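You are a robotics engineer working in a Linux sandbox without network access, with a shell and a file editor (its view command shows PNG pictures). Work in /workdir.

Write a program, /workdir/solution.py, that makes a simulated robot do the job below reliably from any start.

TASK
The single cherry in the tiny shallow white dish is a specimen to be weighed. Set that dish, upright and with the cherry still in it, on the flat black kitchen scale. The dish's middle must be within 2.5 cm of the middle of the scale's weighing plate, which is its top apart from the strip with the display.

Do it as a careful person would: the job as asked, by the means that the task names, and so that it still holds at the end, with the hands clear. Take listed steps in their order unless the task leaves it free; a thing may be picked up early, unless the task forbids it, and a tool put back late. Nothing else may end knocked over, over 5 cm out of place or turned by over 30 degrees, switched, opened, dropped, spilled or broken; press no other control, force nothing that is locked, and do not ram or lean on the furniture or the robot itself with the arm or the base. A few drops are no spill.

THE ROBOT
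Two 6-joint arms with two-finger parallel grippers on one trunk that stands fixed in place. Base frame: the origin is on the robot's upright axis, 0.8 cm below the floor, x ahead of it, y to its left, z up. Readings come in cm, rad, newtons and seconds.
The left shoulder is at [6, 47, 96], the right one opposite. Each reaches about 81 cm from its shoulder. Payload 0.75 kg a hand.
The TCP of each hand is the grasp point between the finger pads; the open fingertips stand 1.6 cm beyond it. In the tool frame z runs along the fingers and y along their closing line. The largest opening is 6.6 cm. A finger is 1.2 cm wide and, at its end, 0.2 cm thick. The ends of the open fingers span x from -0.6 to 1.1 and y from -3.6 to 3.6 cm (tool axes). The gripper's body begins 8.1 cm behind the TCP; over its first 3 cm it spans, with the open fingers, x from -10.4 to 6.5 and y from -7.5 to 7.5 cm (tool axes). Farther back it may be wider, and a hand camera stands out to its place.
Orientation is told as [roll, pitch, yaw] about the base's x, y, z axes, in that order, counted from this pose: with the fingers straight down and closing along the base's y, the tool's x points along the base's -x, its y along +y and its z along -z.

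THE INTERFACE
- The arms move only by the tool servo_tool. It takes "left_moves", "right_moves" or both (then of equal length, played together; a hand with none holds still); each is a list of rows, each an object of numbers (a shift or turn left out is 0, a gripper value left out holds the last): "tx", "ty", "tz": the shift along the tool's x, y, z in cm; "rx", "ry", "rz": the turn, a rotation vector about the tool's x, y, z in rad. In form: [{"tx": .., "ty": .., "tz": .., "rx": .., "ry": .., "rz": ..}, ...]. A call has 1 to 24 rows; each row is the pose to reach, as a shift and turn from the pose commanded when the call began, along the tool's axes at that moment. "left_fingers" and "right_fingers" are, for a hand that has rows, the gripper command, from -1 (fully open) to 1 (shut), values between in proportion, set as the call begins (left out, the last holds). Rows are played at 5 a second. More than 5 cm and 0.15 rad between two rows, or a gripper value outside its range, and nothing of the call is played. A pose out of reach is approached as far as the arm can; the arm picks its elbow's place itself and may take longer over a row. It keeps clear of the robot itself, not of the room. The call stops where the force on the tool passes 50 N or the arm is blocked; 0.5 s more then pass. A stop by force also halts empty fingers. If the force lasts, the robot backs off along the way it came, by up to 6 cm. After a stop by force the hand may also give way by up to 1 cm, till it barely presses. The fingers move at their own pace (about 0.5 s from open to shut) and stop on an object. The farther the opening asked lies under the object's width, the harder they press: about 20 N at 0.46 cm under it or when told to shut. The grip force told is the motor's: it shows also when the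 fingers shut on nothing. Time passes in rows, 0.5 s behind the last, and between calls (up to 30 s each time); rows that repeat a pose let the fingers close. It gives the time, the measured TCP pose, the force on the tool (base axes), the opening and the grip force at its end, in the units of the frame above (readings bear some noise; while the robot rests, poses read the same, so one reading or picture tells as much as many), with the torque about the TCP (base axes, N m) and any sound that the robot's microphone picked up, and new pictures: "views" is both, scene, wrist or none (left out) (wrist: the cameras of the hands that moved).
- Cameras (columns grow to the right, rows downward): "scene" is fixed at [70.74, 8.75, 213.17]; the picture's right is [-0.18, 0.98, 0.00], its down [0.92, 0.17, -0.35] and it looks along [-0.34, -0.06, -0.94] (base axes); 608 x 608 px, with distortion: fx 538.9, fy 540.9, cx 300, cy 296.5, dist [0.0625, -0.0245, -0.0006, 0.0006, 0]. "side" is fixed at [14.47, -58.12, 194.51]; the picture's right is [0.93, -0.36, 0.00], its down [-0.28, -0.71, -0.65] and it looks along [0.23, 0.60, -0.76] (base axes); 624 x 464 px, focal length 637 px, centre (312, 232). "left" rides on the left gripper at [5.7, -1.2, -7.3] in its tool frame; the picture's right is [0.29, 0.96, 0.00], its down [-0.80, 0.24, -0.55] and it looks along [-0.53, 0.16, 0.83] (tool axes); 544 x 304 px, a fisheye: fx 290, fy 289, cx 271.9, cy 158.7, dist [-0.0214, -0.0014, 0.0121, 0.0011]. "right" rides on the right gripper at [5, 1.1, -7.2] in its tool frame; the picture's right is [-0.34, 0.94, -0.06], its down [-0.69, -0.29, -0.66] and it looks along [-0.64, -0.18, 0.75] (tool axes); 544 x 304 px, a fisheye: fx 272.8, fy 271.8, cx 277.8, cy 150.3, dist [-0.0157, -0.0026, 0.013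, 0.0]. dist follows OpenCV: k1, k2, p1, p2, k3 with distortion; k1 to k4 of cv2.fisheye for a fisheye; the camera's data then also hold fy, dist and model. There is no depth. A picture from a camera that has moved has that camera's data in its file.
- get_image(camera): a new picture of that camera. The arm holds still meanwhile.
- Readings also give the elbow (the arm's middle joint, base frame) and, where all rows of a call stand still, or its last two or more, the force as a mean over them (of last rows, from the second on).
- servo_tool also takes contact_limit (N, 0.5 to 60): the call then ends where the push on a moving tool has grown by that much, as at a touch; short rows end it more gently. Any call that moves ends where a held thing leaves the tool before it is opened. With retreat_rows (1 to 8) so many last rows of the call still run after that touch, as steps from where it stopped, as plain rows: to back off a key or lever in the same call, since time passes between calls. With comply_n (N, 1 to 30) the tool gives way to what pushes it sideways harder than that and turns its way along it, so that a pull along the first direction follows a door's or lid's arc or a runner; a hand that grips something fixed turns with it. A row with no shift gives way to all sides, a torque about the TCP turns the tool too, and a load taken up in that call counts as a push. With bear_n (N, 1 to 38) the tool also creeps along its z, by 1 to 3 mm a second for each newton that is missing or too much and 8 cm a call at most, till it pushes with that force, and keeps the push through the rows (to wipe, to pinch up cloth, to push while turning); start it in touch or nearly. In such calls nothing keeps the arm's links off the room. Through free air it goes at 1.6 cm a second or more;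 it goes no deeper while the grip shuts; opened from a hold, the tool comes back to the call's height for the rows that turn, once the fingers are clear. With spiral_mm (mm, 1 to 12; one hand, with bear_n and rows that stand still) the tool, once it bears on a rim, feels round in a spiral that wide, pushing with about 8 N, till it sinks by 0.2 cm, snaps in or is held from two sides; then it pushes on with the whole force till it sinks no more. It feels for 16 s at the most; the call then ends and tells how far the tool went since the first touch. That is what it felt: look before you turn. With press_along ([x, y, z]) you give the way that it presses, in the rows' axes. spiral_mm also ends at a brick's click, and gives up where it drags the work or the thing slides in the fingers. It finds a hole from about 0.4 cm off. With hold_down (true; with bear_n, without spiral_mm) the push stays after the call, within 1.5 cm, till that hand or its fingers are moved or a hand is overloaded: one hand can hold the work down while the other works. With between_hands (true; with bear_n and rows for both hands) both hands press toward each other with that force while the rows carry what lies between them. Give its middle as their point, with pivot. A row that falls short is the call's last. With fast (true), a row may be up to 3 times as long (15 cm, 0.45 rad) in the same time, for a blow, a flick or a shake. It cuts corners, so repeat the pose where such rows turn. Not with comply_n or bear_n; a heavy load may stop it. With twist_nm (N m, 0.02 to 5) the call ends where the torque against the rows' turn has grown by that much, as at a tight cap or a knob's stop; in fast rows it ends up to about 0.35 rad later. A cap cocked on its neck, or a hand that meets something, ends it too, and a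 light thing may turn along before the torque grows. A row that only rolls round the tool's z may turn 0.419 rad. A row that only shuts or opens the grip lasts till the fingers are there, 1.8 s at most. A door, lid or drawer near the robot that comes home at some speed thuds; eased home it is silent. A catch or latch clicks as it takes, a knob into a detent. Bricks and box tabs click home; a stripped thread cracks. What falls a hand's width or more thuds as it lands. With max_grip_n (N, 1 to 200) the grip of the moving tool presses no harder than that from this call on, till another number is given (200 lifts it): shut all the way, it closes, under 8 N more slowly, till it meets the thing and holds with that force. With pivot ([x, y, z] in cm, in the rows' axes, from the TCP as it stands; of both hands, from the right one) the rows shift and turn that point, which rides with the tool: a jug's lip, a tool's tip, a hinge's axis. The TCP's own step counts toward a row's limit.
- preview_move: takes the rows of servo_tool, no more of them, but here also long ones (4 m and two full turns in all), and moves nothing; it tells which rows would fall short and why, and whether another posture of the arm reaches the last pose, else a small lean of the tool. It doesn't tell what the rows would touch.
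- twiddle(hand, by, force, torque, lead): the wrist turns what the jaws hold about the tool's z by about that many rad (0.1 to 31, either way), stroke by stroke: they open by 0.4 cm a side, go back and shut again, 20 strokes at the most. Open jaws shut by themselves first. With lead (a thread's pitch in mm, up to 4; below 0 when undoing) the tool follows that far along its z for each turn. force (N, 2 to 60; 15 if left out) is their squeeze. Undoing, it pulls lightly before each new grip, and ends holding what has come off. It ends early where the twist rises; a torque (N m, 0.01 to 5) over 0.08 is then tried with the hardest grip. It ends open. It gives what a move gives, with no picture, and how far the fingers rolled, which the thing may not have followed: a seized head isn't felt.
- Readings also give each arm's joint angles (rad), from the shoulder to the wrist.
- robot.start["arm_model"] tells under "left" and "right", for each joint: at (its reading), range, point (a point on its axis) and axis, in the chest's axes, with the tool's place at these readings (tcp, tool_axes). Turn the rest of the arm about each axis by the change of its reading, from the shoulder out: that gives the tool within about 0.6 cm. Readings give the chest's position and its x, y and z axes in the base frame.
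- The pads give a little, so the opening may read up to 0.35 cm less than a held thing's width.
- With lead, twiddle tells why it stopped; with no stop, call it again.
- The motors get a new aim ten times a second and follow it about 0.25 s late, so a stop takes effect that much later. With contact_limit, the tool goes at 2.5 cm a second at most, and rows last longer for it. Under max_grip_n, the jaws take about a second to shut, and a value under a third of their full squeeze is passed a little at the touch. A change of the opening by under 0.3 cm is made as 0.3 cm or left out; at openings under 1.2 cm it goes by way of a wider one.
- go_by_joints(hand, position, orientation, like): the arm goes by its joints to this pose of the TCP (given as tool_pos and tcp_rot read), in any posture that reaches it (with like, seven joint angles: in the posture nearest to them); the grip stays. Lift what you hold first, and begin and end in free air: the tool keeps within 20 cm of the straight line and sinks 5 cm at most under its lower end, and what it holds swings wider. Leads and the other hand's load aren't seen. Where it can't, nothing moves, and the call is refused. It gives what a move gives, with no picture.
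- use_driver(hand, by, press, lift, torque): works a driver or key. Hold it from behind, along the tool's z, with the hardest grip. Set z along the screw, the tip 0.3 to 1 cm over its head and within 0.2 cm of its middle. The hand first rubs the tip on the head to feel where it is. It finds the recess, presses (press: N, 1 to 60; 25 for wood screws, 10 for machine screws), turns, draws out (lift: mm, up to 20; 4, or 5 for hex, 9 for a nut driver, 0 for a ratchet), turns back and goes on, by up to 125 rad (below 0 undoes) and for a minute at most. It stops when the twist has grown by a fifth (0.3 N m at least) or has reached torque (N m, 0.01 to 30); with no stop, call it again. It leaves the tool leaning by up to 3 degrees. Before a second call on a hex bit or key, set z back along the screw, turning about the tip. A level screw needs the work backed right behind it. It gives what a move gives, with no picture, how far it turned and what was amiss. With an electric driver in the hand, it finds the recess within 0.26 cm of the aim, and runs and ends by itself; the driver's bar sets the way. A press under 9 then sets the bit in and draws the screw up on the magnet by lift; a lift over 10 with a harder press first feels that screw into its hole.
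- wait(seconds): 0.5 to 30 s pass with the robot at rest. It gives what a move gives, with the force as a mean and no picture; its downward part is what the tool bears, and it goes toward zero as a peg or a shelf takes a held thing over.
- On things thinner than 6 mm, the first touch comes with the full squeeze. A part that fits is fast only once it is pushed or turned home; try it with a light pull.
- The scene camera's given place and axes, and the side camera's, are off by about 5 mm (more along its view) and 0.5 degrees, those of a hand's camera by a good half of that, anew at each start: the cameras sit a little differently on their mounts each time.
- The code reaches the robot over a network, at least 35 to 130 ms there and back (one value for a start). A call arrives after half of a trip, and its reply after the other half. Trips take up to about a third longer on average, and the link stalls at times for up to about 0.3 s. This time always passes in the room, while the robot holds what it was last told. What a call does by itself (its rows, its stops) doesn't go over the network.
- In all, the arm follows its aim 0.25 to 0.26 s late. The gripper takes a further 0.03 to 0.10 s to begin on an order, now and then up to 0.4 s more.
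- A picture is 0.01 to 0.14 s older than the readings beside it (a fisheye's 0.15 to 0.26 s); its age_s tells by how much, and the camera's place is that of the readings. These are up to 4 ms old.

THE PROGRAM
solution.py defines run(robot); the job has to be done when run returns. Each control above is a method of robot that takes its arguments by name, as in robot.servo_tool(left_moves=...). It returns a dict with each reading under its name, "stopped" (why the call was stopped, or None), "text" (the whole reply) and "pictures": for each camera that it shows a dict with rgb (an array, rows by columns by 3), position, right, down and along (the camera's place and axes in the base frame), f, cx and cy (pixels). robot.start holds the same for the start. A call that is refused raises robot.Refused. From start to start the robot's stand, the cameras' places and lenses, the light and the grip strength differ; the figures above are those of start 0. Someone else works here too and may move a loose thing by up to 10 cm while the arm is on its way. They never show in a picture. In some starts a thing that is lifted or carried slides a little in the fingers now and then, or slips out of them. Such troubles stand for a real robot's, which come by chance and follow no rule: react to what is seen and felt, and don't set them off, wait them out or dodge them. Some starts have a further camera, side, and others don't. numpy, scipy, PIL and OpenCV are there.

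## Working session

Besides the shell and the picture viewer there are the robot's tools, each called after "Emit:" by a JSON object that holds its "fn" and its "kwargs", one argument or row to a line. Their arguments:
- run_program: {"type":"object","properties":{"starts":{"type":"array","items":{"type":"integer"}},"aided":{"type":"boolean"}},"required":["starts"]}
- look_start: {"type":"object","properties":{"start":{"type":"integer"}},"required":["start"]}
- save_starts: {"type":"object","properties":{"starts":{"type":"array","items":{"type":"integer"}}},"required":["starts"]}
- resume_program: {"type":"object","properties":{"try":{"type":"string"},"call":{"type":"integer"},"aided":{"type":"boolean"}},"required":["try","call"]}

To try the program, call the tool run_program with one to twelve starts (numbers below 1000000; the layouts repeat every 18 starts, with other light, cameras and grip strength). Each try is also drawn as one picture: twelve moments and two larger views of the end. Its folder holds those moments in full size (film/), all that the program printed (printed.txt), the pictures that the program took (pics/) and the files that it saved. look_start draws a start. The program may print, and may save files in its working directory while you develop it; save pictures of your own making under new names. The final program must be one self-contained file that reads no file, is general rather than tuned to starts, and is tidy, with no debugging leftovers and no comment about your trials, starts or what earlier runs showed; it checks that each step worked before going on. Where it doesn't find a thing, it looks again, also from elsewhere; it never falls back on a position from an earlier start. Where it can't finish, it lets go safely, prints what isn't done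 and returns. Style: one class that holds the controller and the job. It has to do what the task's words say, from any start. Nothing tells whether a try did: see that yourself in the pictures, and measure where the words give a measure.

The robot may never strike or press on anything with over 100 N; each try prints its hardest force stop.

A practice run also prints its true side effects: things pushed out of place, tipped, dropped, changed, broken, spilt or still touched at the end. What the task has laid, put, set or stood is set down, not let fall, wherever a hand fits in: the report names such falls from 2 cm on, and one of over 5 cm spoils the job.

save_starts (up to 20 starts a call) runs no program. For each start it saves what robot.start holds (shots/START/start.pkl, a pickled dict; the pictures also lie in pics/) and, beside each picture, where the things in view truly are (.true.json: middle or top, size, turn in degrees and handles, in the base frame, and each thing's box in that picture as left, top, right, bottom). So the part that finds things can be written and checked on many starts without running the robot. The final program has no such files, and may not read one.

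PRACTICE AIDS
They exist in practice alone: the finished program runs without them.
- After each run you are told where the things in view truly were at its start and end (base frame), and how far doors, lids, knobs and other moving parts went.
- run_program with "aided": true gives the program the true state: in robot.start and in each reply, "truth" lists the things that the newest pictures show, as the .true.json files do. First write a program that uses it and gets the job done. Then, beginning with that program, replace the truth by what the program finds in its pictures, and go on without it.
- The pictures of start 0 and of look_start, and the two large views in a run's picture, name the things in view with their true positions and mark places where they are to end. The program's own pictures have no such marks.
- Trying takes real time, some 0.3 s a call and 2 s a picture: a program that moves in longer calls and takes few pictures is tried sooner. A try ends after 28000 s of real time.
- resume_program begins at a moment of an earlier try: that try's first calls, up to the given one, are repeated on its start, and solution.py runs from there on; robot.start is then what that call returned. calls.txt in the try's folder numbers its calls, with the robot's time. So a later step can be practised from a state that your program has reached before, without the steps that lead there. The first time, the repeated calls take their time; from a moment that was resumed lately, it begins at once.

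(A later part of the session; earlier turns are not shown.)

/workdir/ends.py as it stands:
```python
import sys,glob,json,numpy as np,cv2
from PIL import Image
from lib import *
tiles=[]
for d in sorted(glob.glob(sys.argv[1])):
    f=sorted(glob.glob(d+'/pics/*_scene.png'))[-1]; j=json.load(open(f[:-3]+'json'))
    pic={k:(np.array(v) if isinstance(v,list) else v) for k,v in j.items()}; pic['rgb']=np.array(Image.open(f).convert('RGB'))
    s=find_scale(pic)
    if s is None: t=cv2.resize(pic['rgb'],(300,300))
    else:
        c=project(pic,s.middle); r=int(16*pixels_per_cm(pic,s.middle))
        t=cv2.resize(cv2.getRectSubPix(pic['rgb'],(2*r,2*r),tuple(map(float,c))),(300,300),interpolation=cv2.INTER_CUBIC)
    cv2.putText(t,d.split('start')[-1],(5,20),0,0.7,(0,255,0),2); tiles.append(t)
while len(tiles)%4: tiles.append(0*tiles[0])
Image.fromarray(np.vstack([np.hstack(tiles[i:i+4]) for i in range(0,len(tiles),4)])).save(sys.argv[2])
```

Emit:
{"fn": "run_program", "kwargs": {
  "starts": [212,213,214,215,216,217,4567,28190,91733,246810,508642,777123]
}}

```text
start 212: the program ran to its end; ended at 65 s after 34 calls; force stops 0; side effects: none; picture: runs/023_start212/film.png
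truly, at the start (base frame, cm): salt dish middle [43.6, -3.3, 107.9], turned 28.0 degrees; kitchen scale pan top [56.7, 8.1, 108.6], turned 176.0 degrees; russet apple middle [52.0, -44.7, 110.2], turned 156.0 degrees; strawberry middle [40.2, -26.9, 109.9], turned 8.0 degrees; strawberry middle [42.6, -27.4, 108.7], turned -82.0 degrees; strawberry middle [45.0, -27.6, 109.7], turned -128.0 degrees; half baguette middle [54.7, -39.3, 121.0]; strawberry middle [40.4, -24.2, 108.9], turned 9.0 degrees; glass fruit bowl middle [56.5, -45.1, 112.7], turned 55.0 degrees; half baguette middle [56.5, -46.9, 120.7]; dessert bowl middle [43.0, -24.8, 109.9], turned 118.0 degrees; strawberry middle [43.2, -24.8, 109.5], turned 97.0 degrees; postcard middle [42.2, -70.3, 106.8], turned -114.0 degrees; strawberry middle [45.6, -25.3, 108.7], turned -81.0 degrees; half baguette middle [56.7, -43.1, 125.7]; russet apple middle [58.3, -49.0, 110.3], turned 84.0 degrees
truly, at the end (base frame, cm): salt dish middle [56.9, 8.3, 109.9], turned 27.0 degrees; kitchen scale pan top [56.7, 8.1, 108.7], turned 176.0 degrees; russet apple middle [52.0, -44.7, 110.2], turned 156.0 degrees; strawberry middle [40.2, -26.9, 109.9], turned 8.0 degrees; strawberry middle [42.6, -27.4, 108.7], turned -82.0 degrees; half baguette middle [54.7, -39.3, 121.0]; half baguette middle [56.5, -46.9, 120.7]; strawberry middle [45.0, -27.6, 109.7], turned -128.0 degrees; strawberry middle [40.4, -24.2, 108.9], turned 9.0 degrees; half baguette middle [56.7, -43.1, 125.7]; dessert bowl middle [43.0, -24.8, 109.9], turned 118.0 degrees; strawberry middle [43.2, -24.8, 109.5], turned 97.0 degrees; glass fruit bowl middle [56.5, -45.1, 112.7], turned 55.0 degrees; postcard middle [42.2, -70.3, 106.8],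 turned -114.0 degrees; strawberry middle [45.6, -25.3, 108.7], turned -81.0 degrees; strawberry middle [41.0, -21.6, 110.1], turned 59.0 degrees
truly, parts that move: kitchen scale tare button slides from 0 (shut) to 2 (open) mm: -0 at the start, -0 to -0 on the way, -0 at the end; sideboard cutlery drawer slides from 0 (shut) to 321 (open) mm: 0 at the start, 0 to 0 on the way, 0 at the end
Done: the dish is 0.2 cm from the middle of the plate, with its cherry.

start 213: the program ran to its end; ended at 64 s after 34 calls; force stops 0; side effects: none; picture: runs/023_start213/film.png
truly, at the start (base frame, cm): salt dish middle [42.8, -10.4, 104.9], turned 27.0 degrees; kitchen scale pan top [55.5, 0.4, 105.5], turned 175.0 degrees; strawberry middle [38.7, -28.8, 106.8], turned 28.0 degrees; russet apple middle [50.3, -50.6, 107.0], turned 155.0 degrees; half baguette middle [53.3, -45.2, 117.4]; strawberry middle [41.1, -28.5, 105.6], turned -62.0 degrees; strawberry middle [38.1, -26.3, 105.8], turned 29.0 degrees; half baguette middle [54.6, -52.7, 117.1]; strawberry middle [43.4, -27.9, 106.5], turned -108.0 degrees; dessert bowl middle [40.6, -26.0, 106.7], turned 138.0 degrees; half baguette middle [54.8, -48.9, 121.8]; strawberry middle [40.8, -26.0, 106.4], turned 117.0 degrees; glass fruit bowl middle [54.6, -50.9, 109.4], turned 54.0 degrees; strawberry middle [37.8, -23.7, 106.9], turned 79.0 degrees; strawberry middle [43.2, -25.6, 105.6], turned -62.0 degrees; strawberry middle [40.1, -23.5, 105.7], turned 167.0 degrees
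truly, at the end (base frame, cm): salt dish middle [55.8, 0.3, 106.7], turned 30.0 degrees; kitchen scale pan top [55.5, 0.4, 105.5], turned 175.0 degrees; strawberry middle [38.7, -28.8, 106.8], turned 28.0 degrees; strawberry middle [37.8, -23.7, 106.9], turned 79.0 degrees; strawberry middle [38.1, -26.3, 105.8], turned 29.0 degrees; dessert bowl middle [40.6, -26.0, 106.7], turned 138.0 degrees; strawberry middle [40.8, -26.0, 106.4], turned 117.0 degrees; strawberry middle [41.1, -28.5, 105.6], turned -62.0 degrees; strawberry middle [40.1, -23.5, 105.7], turned 167.0 degrees; strawberry middle [43.4, -27.9, 106.5], turned -108.0 degrees; strawberry middle [42.6, -23.2, 106.4], turned 122.0 degrees; strawberry middle [43.2, -25.6, 105.6], turned -62.0 degrees; strawberry middle [52.5, -27.1, 106.4], turned -43.0 degrees; half baguette middle [53.3, -45.2, 117.4]; strawberry middle [53.5, -29.5, 105.8], turned 48.0 degrees; strawberry middle [54.7, -32.0, 106.7], turned 170.0 degrees
truly, parts that move: kitchen scale tare button slides from 0 (shut) to 2 (open) mm: -0 at the start, -0 to -0 on the way, -0 at the end; sideboard cutlery drawer slides from 0 (shut) to 309 (open) mm: 30.6 at the start, 30.6 to 30.6 on the way, 30.6 at the end
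Done: the dish is 0.3 cm from the middle of the plate, with its cherry.

start 214: the program ran to its end; ended at 61 s after 31 calls; force stops 0; side effects: none; picture: runs/023_start214/film.png
truly, at the start (base frame, cm): salt dish middle [44.8, 5.3, 108.3], turned 27.0 degrees; kitchen scale pan top [58.2, 16.8, 109.0], turned 175.0 degrees; postcard middle [42.8, -62.3, 107.1], turned -115.0 degrees; russet apple middle [52.9, -36.6, 110.6], turned 155.0 degrees; half baguette middle [57.4, -38.8, 121.2]; glass fruit bowl middle [57.4, -37.0, 113.0], turned 54.0 degrees; russet apple middle [59.3, -41.0, 110.7], turned 83.0 degrees; kitchen scale tare button middle [53.2, 28.4, 109.1], slid to -0.0 (shut 0.0, open 0.2); half baguette middle [55.7, -31.2, 121.5]; strawberry middle [39.3, -18.2, 110.3], turned -1.0 degrees; strawberry middle [41.6, -19.1, 109.1], turned -91.0 degrees; strawberry middle [44.0, -19.7, 110.0], turned -137.0 degrees; half baguette middle [57.6, -35.0, 126.2]; meringue middle [42.6, -75.7, 109.2], turned 47.0 degrees; russet apple middle [59.9, -33.3, 110.8], turned -148.0 degrees; dessert bowl middle [42.4, -16.6, 110.2], turned 109.0 degrees
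truly, at the end (base frame, cm): salt dish middle [58.8, 17.1, 110.2], turned 12.0 degrees; kitchen scale pan top [58.2, 16.8, 109.0], turned 175.0 degrees; postcard middle [42.8, -62.3, 107.1], turned -115.0 degrees; russet apple middle [52.9, -36.6, 110.6], turned 155.0 degrees; half baguette middle [57.4, -38.8, 121.2]; half baguette middle [55.7, -31.2, 121.5]; kitchen scale tare button middle [53.2, 28.4, 109.1], slid to -0.0 (shut 0.0, open 0.2); glass fruit bowl middle [57.4, -37.0, 113.0], turned 54.0 degrees; half baguette middle [57.6, -35.0, 126.2]; strawberry middle [39.3, -18.2, 110.3], turned -1.0 degrees; strawberry middle [41.6, -19.1, 109.1], turned -91.0 degrees; russet apple middle [59.3, -41.0, 110.7], turned 83.0 degrees; strawberry middle [44.0, -19.7, 110.0], turned -137.0 degrees; meringue middle [42.6, -75.7, 109.2], turned 47.0 degrees; dessert bowl middle [42.4, -16.6, 110.2], turned 109.0 degrees; strawberry middle [42.7, -16.7, 109.9], turned 88.0 degrees
truly, parts that move: kitchen scale tare button slides from 0 (shut) to 2 (open) mm: -0 at the start, -0 to -0 on the way, -0 at the end
Done: the dish is 0.6 cm from the middle of the plate, with its cherry.

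start 215: the program ran to its end; ended at 60 s after 31 calls; force stops 0; side effects: none; picture: runs/023_start215/film.png
truly, at the start (base frame, cm): salt dish middle [41.4, -17.0, 108.3], turned 36.0 degrees; kitchen scale pan top [52.9, -3.8, 109.0], turned -176.0 degrees; strawberry middle [41.8, -42.0, 110.3], turned 2.0 degrees; strawberry middle [42.3, -39.3, 109.2], turned 3.0 degrees; strawberry middle [44.1, -42.8, 109.0], turned -88.0 degrees; dessert bowl middle [44.8, -40.2, 110.2], turned 112.0 degrees; strawberry middle [45.0, -40.3, 109.8], turned 91.0 degrees; strawberry middle [43.2, -36.8, 110.4], turned 53.0 degrees; strawberry middle [46.5, -43.3, 110.0], turned -134.0 degrees; strawberry middle [45.5, -37.6, 109.1], turned 141.0 degrees; strawberry middle [47.4, -41.0, 109.0], turned -88.0 degrees; strawberry middle [47.9, -38.5, 109.9], turned 96.0 degrees; russet apple middle [55.5, -57.2, 110.5], turned 164.0 degrees; half baguette middle [57.4, -51.4, 121.4]; strawberry middle [50.9, -28.7, 109.9], turned 13.0 degrees; strawberry middle [53.5, -29.3, 109.2], turned 103.0 degrees
truly, at the end (base frame, cm): salt dish middle [52.9, -4.0, 110.2], turned 60.0 degrees; kitchen scale pan top [52.9, -3.8, 109.0], turned -176.0 degrees; strawberry middle [43.2, -36.8, 110.4], turned 53.0 degrees; strawberry middle [42.3, -39.3, 109.2], turned 3.0 degrees; strawberry middle [41.8, -42.0, 110.3], turned 2.0 degrees; dessert bowl middle [44.8, -40.2, 110.2], turned 112.0 degrees; strawberry middle [45.5, -37.6, 109.1], turned 141.0 degrees; strawberry middle [45.0, -40.3, 109.8], turned 91.0 degrees; strawberry middle [44.1, -42.8, 109.0], turned -88.0 degrees; strawberry middle [47.9, -38.5, 109.9], turned 96.0 degrees;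 strawberry middle [46.5, -43.3, 110.0], turned -134.0 degrees; strawberry middle [47.4, -41.0, 109.0], turned -88.0 degrees; strawberry middle [50.9, -28.7, 109.9], turned 13.0 degrees; strawberry middle [51.1, -26.0, 109.1], turned -74.0 degrees; strawberry middle [51.8, -23.4, 109.6], turned 75.0 degrees; strawberry middle [53.5, -29.3, 109.2], turned 103.0 degrees
truly, parts that move: kitchen scale tare button slides from 0 (shut) to 2 (open) mm: -0 at the start, -0 to -0 on the way, -0 at the end; sideboard cutlery drawer slides from 0 (shut) to 323 (open) mm: 52.9 at the start, 52.9 to 52.9 on the way, 52.9 at the end
Done: the dish is 0.1 cm from the middle of the plate, with its cherry.

start 216: the program ran to its end; ended at 59 s after 29 calls; force stops 0; side effects: none; picture: runs/023_start216/film.png
truly, at the start (base frame, cm): salt dish middle [41.9, -13.9, 108.2], turned 32.0 degrees; kitchen scale pan top [53.9, -1.5, 108.9], turned -180.0 degrees; strawberry middle [40.2, -37.5, 110.2], turned 13.0 degrees; strawberry middle [42.7, -37.8, 108.9], turned -77.0 degrees; strawberry middle [40.3, -34.8, 109.1], turned 13.0 degrees; dessert bowl middle [42.9, -35.2, 110.1], turned 123.0 degrees; strawberry middle [45.1, -37.8, 109.9], turned -123.0 degrees; strawberry middle [43.1, -35.3, 109.7], turned 102.0 degrees; strawberry middle [40.7, -32.2, 110.3], turned 64.0 degrees; strawberry middle [45.5, -35.5, 108.9], turned -77.0 degrees; strawberry middle [43.0, -32.6, 109.0], turned 152.0 degrees; strawberry middle [45.6, -33.0, 109.8], turned 106.0 degrees; russet apple middle [53.4, -54.3, 110.4], turned 160.0 degrees; half baguette middle [55.6, -48.7, 121.1]; glass fruit bowl middle [57.8, -54.3, 112.9], turned 59.0 degrees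; strawberry middle [53.2, -30.2, 109.8], turned -3.0 degrees
truly, at the end (base frame, cm): salt dish middle [54.1, -1.4, 110.1], turned 58.0 degrees; kitchen scale pan top [53.9, -1.5, 108.9], turned -180.0 degrees; strawberry middle [40.7, -32.2, 110.3], turned 64.0 degrees; strawberry middle [40.3, -34.8, 109.1], turned 13.0 degrees; strawberry middle [40.2, -37.5, 110.2], turned 13.0 degrees; dessert bowl middle [42.9, -35.2, 110.1], turned 123.0 degrees; strawberry middle [43.0, -32.6, 109.0], turned 152.0 degrees; strawberry middle [43.1, -35.3, 109.7], turned 102.0 degrees; strawberry middle [42.7, -37.8, 108.9], turned -77.0 degrees; strawberry middle [45.6, -33.0, 109.8], turned 106.0 degrees; strawberry middle [45.1, -37.8, 109.9], turned -123.0 degrees; strawberry middle [45.5, -35.5, 108.9], turned -77.0 degrees; strawberry middle [53.2, -30.2, 109.8], turned -3.0 degrees; strawberry middle [54.1, -27.8, 109.0], turned -90.0 degrees; strawberry middle [55.5, -31.5, 109.1], turned 87.0 degrees; strawberry middle [55.4, -25.5, 109.5], turned 59.0 degrees
truly, parts that move: kitchen scale tare button slides from 0 (shut) to 2 (open) mm: -0 at the start, -0 to -0 on the way, -0 at the end; sideboard cutlery drawer slides from 0 (shut) to 318 (open) mm: 0 at the start, 0 to 0 on the way, 0 at the end
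Done: the dish is 0.2 cm from the middle of the plate, with its cherry.

start 217: the program ran to its end; ended at 56 s after 30 calls; force stops 0; side effects: none; picture: runs/023_start217/film.png
truly, at the start (base frame, cm): salt dish middle [53.3, 63.2, 103.1], turned 125.0 degrees; kitchen scale pan top [40.6, 74.2, 103.8], turned -87.0 degrees; kitchen scale tare button middle [30.3, 67.9, 103.9], slid to -0.0 (shut 0.0, open 0.2)
truly, at the end (base frame, cm): salt dish middle [40.9, 75.2, 105.0], turned 150.0 degrees; kitchen scale pan top [40.6, 74.2, 103.8], turned -87.0 degrees; kitchen scale tare button middle [30.3, 67.9, 103.9], slid to -0.0 (shut 0.0, open 0.2); cherry middle [40.6, 74.5, 105.3], turned -35.0 degrees; kitchen scale middle [38.8, 74.1, 102.9], turned -87.0 degrees; postcard middle [31.3, 87.0, 102.0], turned 3.0 degrees; postcard middle [31.8, 95.6, 107.8], turned 3.0 degrees; strawberry middle [59.5, 76.9, 104.4], turned 135.0 degrees; postcard middle [31.8, 96.8, 107.8], turned 3.0 degrees; strawberry middle [61.3, 75.0, 103.9], turned -14.0 degrees; postcard middle [31.7, 98.0, 107.8], turned 3.0 degrees; strawberry middle [63.4, 73.7, 104.7], turned 73.0 degrees; postcard rack middle [31.8, 96.8, 105.9], turned -87.0 degrees
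truly, parts that move: kitchen scale tare button slides from 0 (shut) to 2 (open) mm: -0 at the start, -0 to -0 on the way, -0 at the end
Done: the dish is 0.9 cm from the middle of the plate, with its cherry.

start 4567: the program ran to its end; ended at 121 s after 59 calls; force stops 0; side effects: none; picture: runs/023_start4567/film.png
truly, at the start (base frame, cm): salt dish middle [62.3, -7.0, 108.2], turned 79.0 degrees; kitchen scale pan top [61.5, 10.5, 108.9], turned -133.0 degrees; kitchen scale tare button middle [49.3, 13.8, 109.1], slid to -0.0 (shut 0.0, open 0.2); postcard middle [64.5, 26.9, 107.0], turned -43.0 degrees; postcard middle [71.4, 32.7, 113.1], turned -43.0 degrees; postcard middle [72.2, 33.6, 113.1], turned -43.0 degrees; postcard rack middle [72.3, 33.6, 111.1], turned -133.0 degrees; postcard middle [73.1, 34.6, 113.1], turned -43.0 degrees
truly, at the end (base frame, cm): salt dish middle [60.5, 10.6, 110.2], turned 78.0 degrees; kitchen scale pan top [61.5, 10.5, 108.9], turned -133.0 degrees; kitchen scale tare button middle [49.3, 13.8, 109.1], slid to -0.0 (shut 0.0, open 0.2); postcard middle [64.5, 26.9, 107.0], turned -43.0 degrees; kitchen scale middle [60.1, 11.8, 108.0], turned -133.0 degrees; cherry middle [60.6, 11.0, 110.5], turned -122.0 degrees
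truly, parts that move: kitchen scale tare button slides from 0 (shut) to 2 (open) mm: -0 at the start, -0 to -0 on the way, -0 at the end; sideboard cutlery drawer slides from 0 (shut) to 323 (open) mm: 0 at the start, 0 to 0 on the way, 0 at the end; seed booklet cover turns from 0 (shut) to 175 (open) degrees: 0 at the start, 0 to 0 on the way, 0 at the end
Done: the dish is 1.1 cm from the middle of the plate, with its cherry.

start 28190: the program ran to its end; ended at 112 s after 50 calls; force stops 0; side effects: none; picture: runs/023_start28190/film.png
truly, at the start (base frame, cm): salt dish middle [53.3, 2.5, 103.5], turned 78.0 degrees; kitchen scale pan top [52.8, 19.3, 104.1], turned -134.0 degrees; kitchen scale tare button middle [41.2, 22.6, 104.3], slid to -0.0 (shut 0.0, open 0.2); postcard middle [55.9, 34.9, 102.3], turned -44.0 degrees; postcard middle [62.6, 40.4, 108.1], turned -44.0 degrees; postcard middle [63.4, 41.2, 108.1], turned -44.0 degrees; postcard middle [64.3, 42.1, 108.1], turned -44.0 degrees; postcard rack middle [63.5, 41.3, 106.3], turned -134.0 degrees; kitchen scale middle [51.5, 20.6, 103.2], turned -134.0 degrees; memo pencil middle [65.9, 57.9, 128.4], turned -162.0 degrees; seed booklet cover middle [70.5, 45.8, 108.8], turned to 0.0 degrees (shut 0.0, open 175.0); seed booklet middle [71.0, 45.5, 108.8], turned -134.0 degrees; receipt book cover middle [72.5, 43.9, 109.4], turned to -0.0 degrees (shut 0.0, open 175.0); pencil string middle [65.9, 57.9, 137.4]; receipt book middle [72.9, 43.6, 109.5], turned -134.0 degrees
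truly, at the end (base frame, cm): salt dish middle [52.8, 18.9, 105.3], turned 120.0 degrees; kitchen scale pan top [52.8, 19.3, 104.1], turned -134.0 degrees; kitchen scale tare button middle [41.2, 22.6, 104.3], slid to -0.0 (shut 0.0, open 0.2); kitchen scale middle [51.5, 20.6, 103.2], turned -134.0 degrees; cherry middle [53.9, 18.0, 105.6], turned 170.0 degrees; postcard middle [55.9, 34.9, 102.3], turned -44.0 degrees; postcard middle [62.6, 40.4, 108.1], turned -44.0 degrees
truly, parts that move: kitchen scale tare button slides from 0 (shut) to 2 (open) mm: -0 at the start, -0 to -0 on the way, -0 at the end; seed booklet cover turns from 0 (shut) to 175 (open) degrees: 0 at the start, 0 to 0 on the way, 0 at the end; receipt book cover turns from 0 (shut) to 175 (open) degrees: -0 at the start, -0 to -0 on the way, -0 at the end; sideboard cutlery drawer slides from 0 (shut) to 310 (open) mm: 0 at the start, 0 to 0 on the way, 0 at the end
Trouble in transfer: the arm was stopped (stopped in row 7 (left hand): the held thing left the tool; the commanded pose is now the measured one).
Done: the dish is 0.5 cm from the middle of the plate, with its cherry.

start 91733: the program ran to its end; ended at 59 s after 30 calls; force stops 0; side effects: none; picture: runs/023_start91733/film.png
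truly, at the start (base frame, cm): salt dish middle [46.4, 66.0, 107.0], turned 119.0 degrees; kitchen scale pan top [34.8, 78.5, 107.7], turned -93.0 degrees; kitchen scale tare button middle [23.6, 73.2, 107.8], slid to -0.0 (shut 0.0, open 0.2); kitchen scale middle [32.9, 78.6, 106.7], turned -93.0 degrees; postcard middle [26.7, 92.5, 105.8], turned -3.0 degrees; postcard middle [28.2, 101.1, 111.7], turned -3.0 degrees; cherry middle [46.4, 66.0, 107.3], turned -93.0 degrees; postcard middle [28.2, 102.4, 111.7], turned -3.0 degrees; postcard rack middle [28.2, 102.4, 109.8], turned -93.0 degrees; postcard middle [28.3, 103.7, 111.7], turned -3.0 degrees; strawberry middle [54.9, 78.5, 108.2], turned 134.0 degrees; seed booklet middle [31.1, 110.7, 112.4], turned -93.0 degrees; strawberry middle [56.7, 76.6, 107.8], turned -15.0 degrees; strawberry middle [56.2, 80.6, 107.7], turned 4.0 degrees; receipt book middle [33.9, 110.6, 113.1], turned -93.0 degrees; stamp book middle [36.6, 110.4, 113.7], turned -93.0 degrees
truly, at the end (base frame, cm): salt dish middle [34.6, 79.4, 108.9], turned 146.0 degrees; kitchen scale pan top [34.8, 78.5, 107.7], turned -93.0 degrees; kitchen scale tare button middle [23.7, 73.2, 107.8], slid to -0.0 (shut 0.0, open 0.2); kitchen scale middle [32.9, 78.5, 106.7], turned -93.0 degrees; cherry middle [34.6, 79.5, 109.2], turned -67.0 degrees; strawberry middle [54.9, 78.5, 108.2], turned 134.0 degrees; strawberry middle [56.7, 76.6, 107.8], turned -15.0 degrees; strawberry middle [58.9, 75.1, 108.5], turned 72.0 degrees; postcard middle [26.7, 92.5, 105.8], turned -3.0 degrees; strawberry middle [64.4, 63.9, 109.1], turned 151.0 degrees; strawberry middle [56.2, 80.6, 107.7], turned 4.0 degrees; dessert bowl middle [58.4,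 78.8, 108.9], turned 142.0 degrees; strawberry middle [58.4, 78.6, 107.7], turned 69.0 degrees; strawberry middle [64.9, 66.2, 107.8], turned -121.0 degrees; strawberry middle [60.6, 77.0, 107.9], turned 162.0 degrees; strawberry middle [65.4, 68.7, 108.6], turned -166.0 degrees
truly, parts that move: kitchen scale tare button slides from 0 (shut) to 2 (open) mm: -0 at the start, -0 to -0 on the way, -0 at the end
Done: the dish is 0.8 cm from the middle of the plate, with its cherry.

start 246810: the program ran to its end; ended at 61 s after 33 calls; force stops 0; side effects: none; picture: runs/023_start246810/film.png
truly, at the start (base frame, cm): salt dish middle [52.0, 0.5, 105.8], turned 77.0 degrees; kitchen scale pan top [51.8, 17.5, 106.5], turned -135.0 degrees; kitchen scale tare button middle [40.1, 21.1, 106.6], slid to -0.0 (shut 0.0, open 0.2); postcard middle [55.3, 33.2, 104.6], turned -45.0 degrees; postcard middle [62.1, 38.6, 110.5], turned -45.0 degrees; postcard middle [63.0, 39.5, 110.5], turned -45.0 degrees; postcard middle [63.9, 40.4, 110.5], turned -45.0 degrees; postcard rack middle [63.0, 39.5, 108.6], turned -135.0 degrees; kitchen scale middle [50.5, 18.8, 105.5], turned -135.0 degrees; seed booklet cover middle [70.3, 44.0, 111.2], turned to 0.0 degrees (shut 0.0, open 175.0); seed booklet middle [70.7, 43.6, 111.2], turned -135.0 degrees; receipt book cover middle [72.3, 42.0, 111.8], turned to -0.0 degrees (shut 0.0, open 175.0); receipt book middle [72.7, 41.7, 111.9], turned -135.0 degrees; stamp book cover middle [74.1, 40.1, 112.5], turned to 0.0 degrees (shut 0.0, open 175.0)
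truly, at the end (base frame, cm): salt dish middle [51.9, 17.9, 107.7], turned 97.0 degrees; kitchen scale pan top [51.8, 17.5, 106.5], turned -135.0 degrees; kitchen scale tare button middle [40.1, 21.1, 106.6], slid to -0.0 (shut 0.0, open 0.2); cherry middle [51.0, 18.3, 108.0], turned 148.0 degrees; kitchen scale middle [50.5, 18.8, 105.5], turned -135.0 degrees; postcard middle [55.3, 33.2, 104.6], turned -45.0 degrees; postcard middle [62.1, 38.6, 110.5], turned -45.0 degrees; postcard middle [63.0, 39.5, 110.5], turned -45.0 degrees; postcard middle [63.9, 40.4, 110.5], turned -45.0 degrees; postcard rack middle [63.0, 39.5, 108.6], turned -135.0 degrees
truly, parts that move: kitchen scale tare button slides from 0 (shut) to 2 (open) mm: -0 at the start, -0 to -0 on the way, -0 at the end; seed booklet cover turns from 0 (shut) to 175 (open) degrees: 0 at the start, 0 to 0 on the way, 0 at the end; receipt book cover turns from 0 (shut) to 175 (open) degrees: -0 at the start, -0 to -0 on the way, -0 at the end; stamp book cover turns from 0 (shut) to 175 (open) degrees: 0 at the start, 0 to 0 on the way, 0 at the end; sideboard cutlery drawer slides from 0 (shut) to 313 (open) mm: 0 at the start, 0 to 0 on the way, 0 at the end
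Done: the dish is 0.4 cm from the middle of the plate, with its cherry.

start 508642: the program ran to its end; ended at 62 s after 32 calls; force stops 0; side effects: none; picture: runs/023_start508642/film.png
truly, at the start (base frame, cm): salt dish middle [44.8, 5.3, 108.3], turned 27.0 degrees; kitchen scale pan top [58.2, 16.8, 109.0], turned 175.0 degrees; postcard middle [42.8, -62.3, 107.1], turned -115.0 degrees; russet apple middle [52.9, -36.6, 110.6], turned 155.0 degrees; half baguette middle [57.4, -38.8, 121.2]; glass fruit bowl middle [57.4, -37.0, 113.0], turned 54.0 degrees; russet apple middle [59.3, -41.0, 110.7], turned 83.0 degrees; kitchen scale tare button middle [53.2, 28.4, 109.1], slid to -0.0 (shut 0.0, open 0.2); half baguette middle [55.7, -31.2, 121.5]; strawberry middle [39.3, -18.2, 110.3], turned -1.0 degrees; strawberry middle [41.6, -19.1, 109.1], turned -91.0 degrees; strawberry middle [44.0, -19.7, 110.0], turned -137.0 degrees; half baguette middle [57.6, -35.0, 126.2]; russet apple middle [59.9, -33.3, 110.8], turned -148.0 degrees; dessert bowl middle [42.4, -16.6, 110.2], turned 109.0 degrees; strawberry middle [42.7, -16.7, 109.9], turned 88.0 degrees
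truly, at the end (base frame, cm): salt dish middle [58.4, 16.9, 110.2], turned 34.0 degrees; kitchen scale pan top [58.2, 16.8, 109.0], turned 175.0 degrees; postcard middle [42.8, -62.3, 107.1], turned -115.0 degrees; russet apple middle [52.9, -36.6, 110.6], turned 155.0 degrees; half baguette middle [57.4, -38.8, 121.2]; half baguette middle [55.7, -31.2, 121.5]; glass fruit bowl middle [57.4, -37.0, 113.0], turned 54.0 degrees; half baguette middle [57.6, -35.0, 126.2]; kitchen scale tare button middle [53.2, 28.4, 109.1], slid to -0.0 (shut 0.0, open 0.2); strawberry middle [39.3, -18.2, 110.3], turned -1.0 degrees; strawberry middle [41.6, -19.1, 109.1], turned -91.0 degrees; russet apple middle [59.3, -41.0, 110.7], turned 83.0 degrees; strawberry middle [44.0, -19.7, 110.0], turned -137.0 degrees; dessert bowl middle [42.4, -16.6, 110.2], turned 109.0 degrees; strawberry middle [42.7, -16.7, 109.9], turned 88.0 degrees; strawberry middle [40.0, -15.5, 109.2], turned -1.0 degrees
truly, parts that move: kitchen scale tare button slides from 0 (shut) to 2 (open) mm: -0 at the start, -0 to -0 on the way, -0 at the end; sideboard cutlery drawer slides from 0 (shut) to 324 (open) mm: 58.2 at the start, 58.2 to 58.2 on the way, 58.2 at the end
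Done: the dish is 0.2 cm from the middle of the plate, with its cherry.

start 777123: the program ran to its end; ended at 60 s after 32 calls; force stops 0; side effects: none; picture: runs/023_start777123/film.png
truly, at the start (base frame, cm): salt dish middle [52.8, 45.7, 94.1], turned 123.0 degrees; kitchen scale pan top [41.8, 56.1, 94.7], turned -89.0 degrees; kitchen scale tare button middle [32.3, 50.8, 94.8], slid to -0.0 (shut 0.0, open 0.2); kitchen scale middle [40.1, 56.1, 93.9], turned -89.0 degrees; cherry middle [52.8, 45.7, 94.4], turned -89.0 degrees; postcard middle [33.9, 68.0, 93.1], turned 1.0 degrees
truly, at the end (base frame, cm): salt dish middle [42.0, 56.7, 95.8], turned 122.0 degrees; kitchen scale pan top [41.8, 56.1, 94.7], turned -89.0 degrees; kitchen scale tare button middle [32.3, 50.8, 94.8], slid to -0.0 (shut 0.0, open 0.2); cherry middle [41.7, 56.8, 96.1], turned -83.0 degrees; kitchen scale middle [40.1, 56.1, 93.9], turned -89.0 degrees; postcard middle [33.9, 68.0, 93.1], turned 1.0 degrees; postcard middle [34.7, 75.7, 98.3], turned 1.0 degrees; postcard middle [34.7, 76.8, 98.3], turned 1.0 degrees; postcard middle [34.6, 77.9, 98.3], turned 1.0 degrees; postcard rack middle [34.7, 76.8, 96.6], turned -89.0 degrees; strawberry middle [60.4, 57.3, 95.2], turned 140.0 degrees; strawberry middle [62.2, 55.8, 94.8], turned -10.0 degrees
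truly, parts that move: kitchen scale tare button slides from 0 (shut) to 2 (open) mm: -0 at the start, -0 to -0 on the way, -0 at the end; sideboard cutlery drawer slides from 0 (shut) to 278 (open) mm: 26 at the start, 26 to 26 on the way, 26 at the end
Done: the dish is 0.5 cm from the middle of the plate, with its cherry.
```

```bash
cd /workdir && python3 ends.py 'runs/023_*' e023.png; cat runs/023_start28190/calls.txt | cut -c1-110 | sed -n 14,30p
```

```text
14 39.1 s get_image
15 40.8 s servo_tool
16 42.0 s servo_tool
17 45.2 s servo_tool
18 45.2 s get_image
19 48.2 s servo_tool
20 49.6 s servo_tool
21 51.6 s servo_tool
22 53.6 s servo_tool
23 57.1 s servo_tool
24 57.2 s get_image
25 71.4 s servo_tool
26 75.4 s servo_tool
27 75.4 s get_image
28 76.7 s get_image
29 77.9 s get_image
30 81.1 s servo_tool
```

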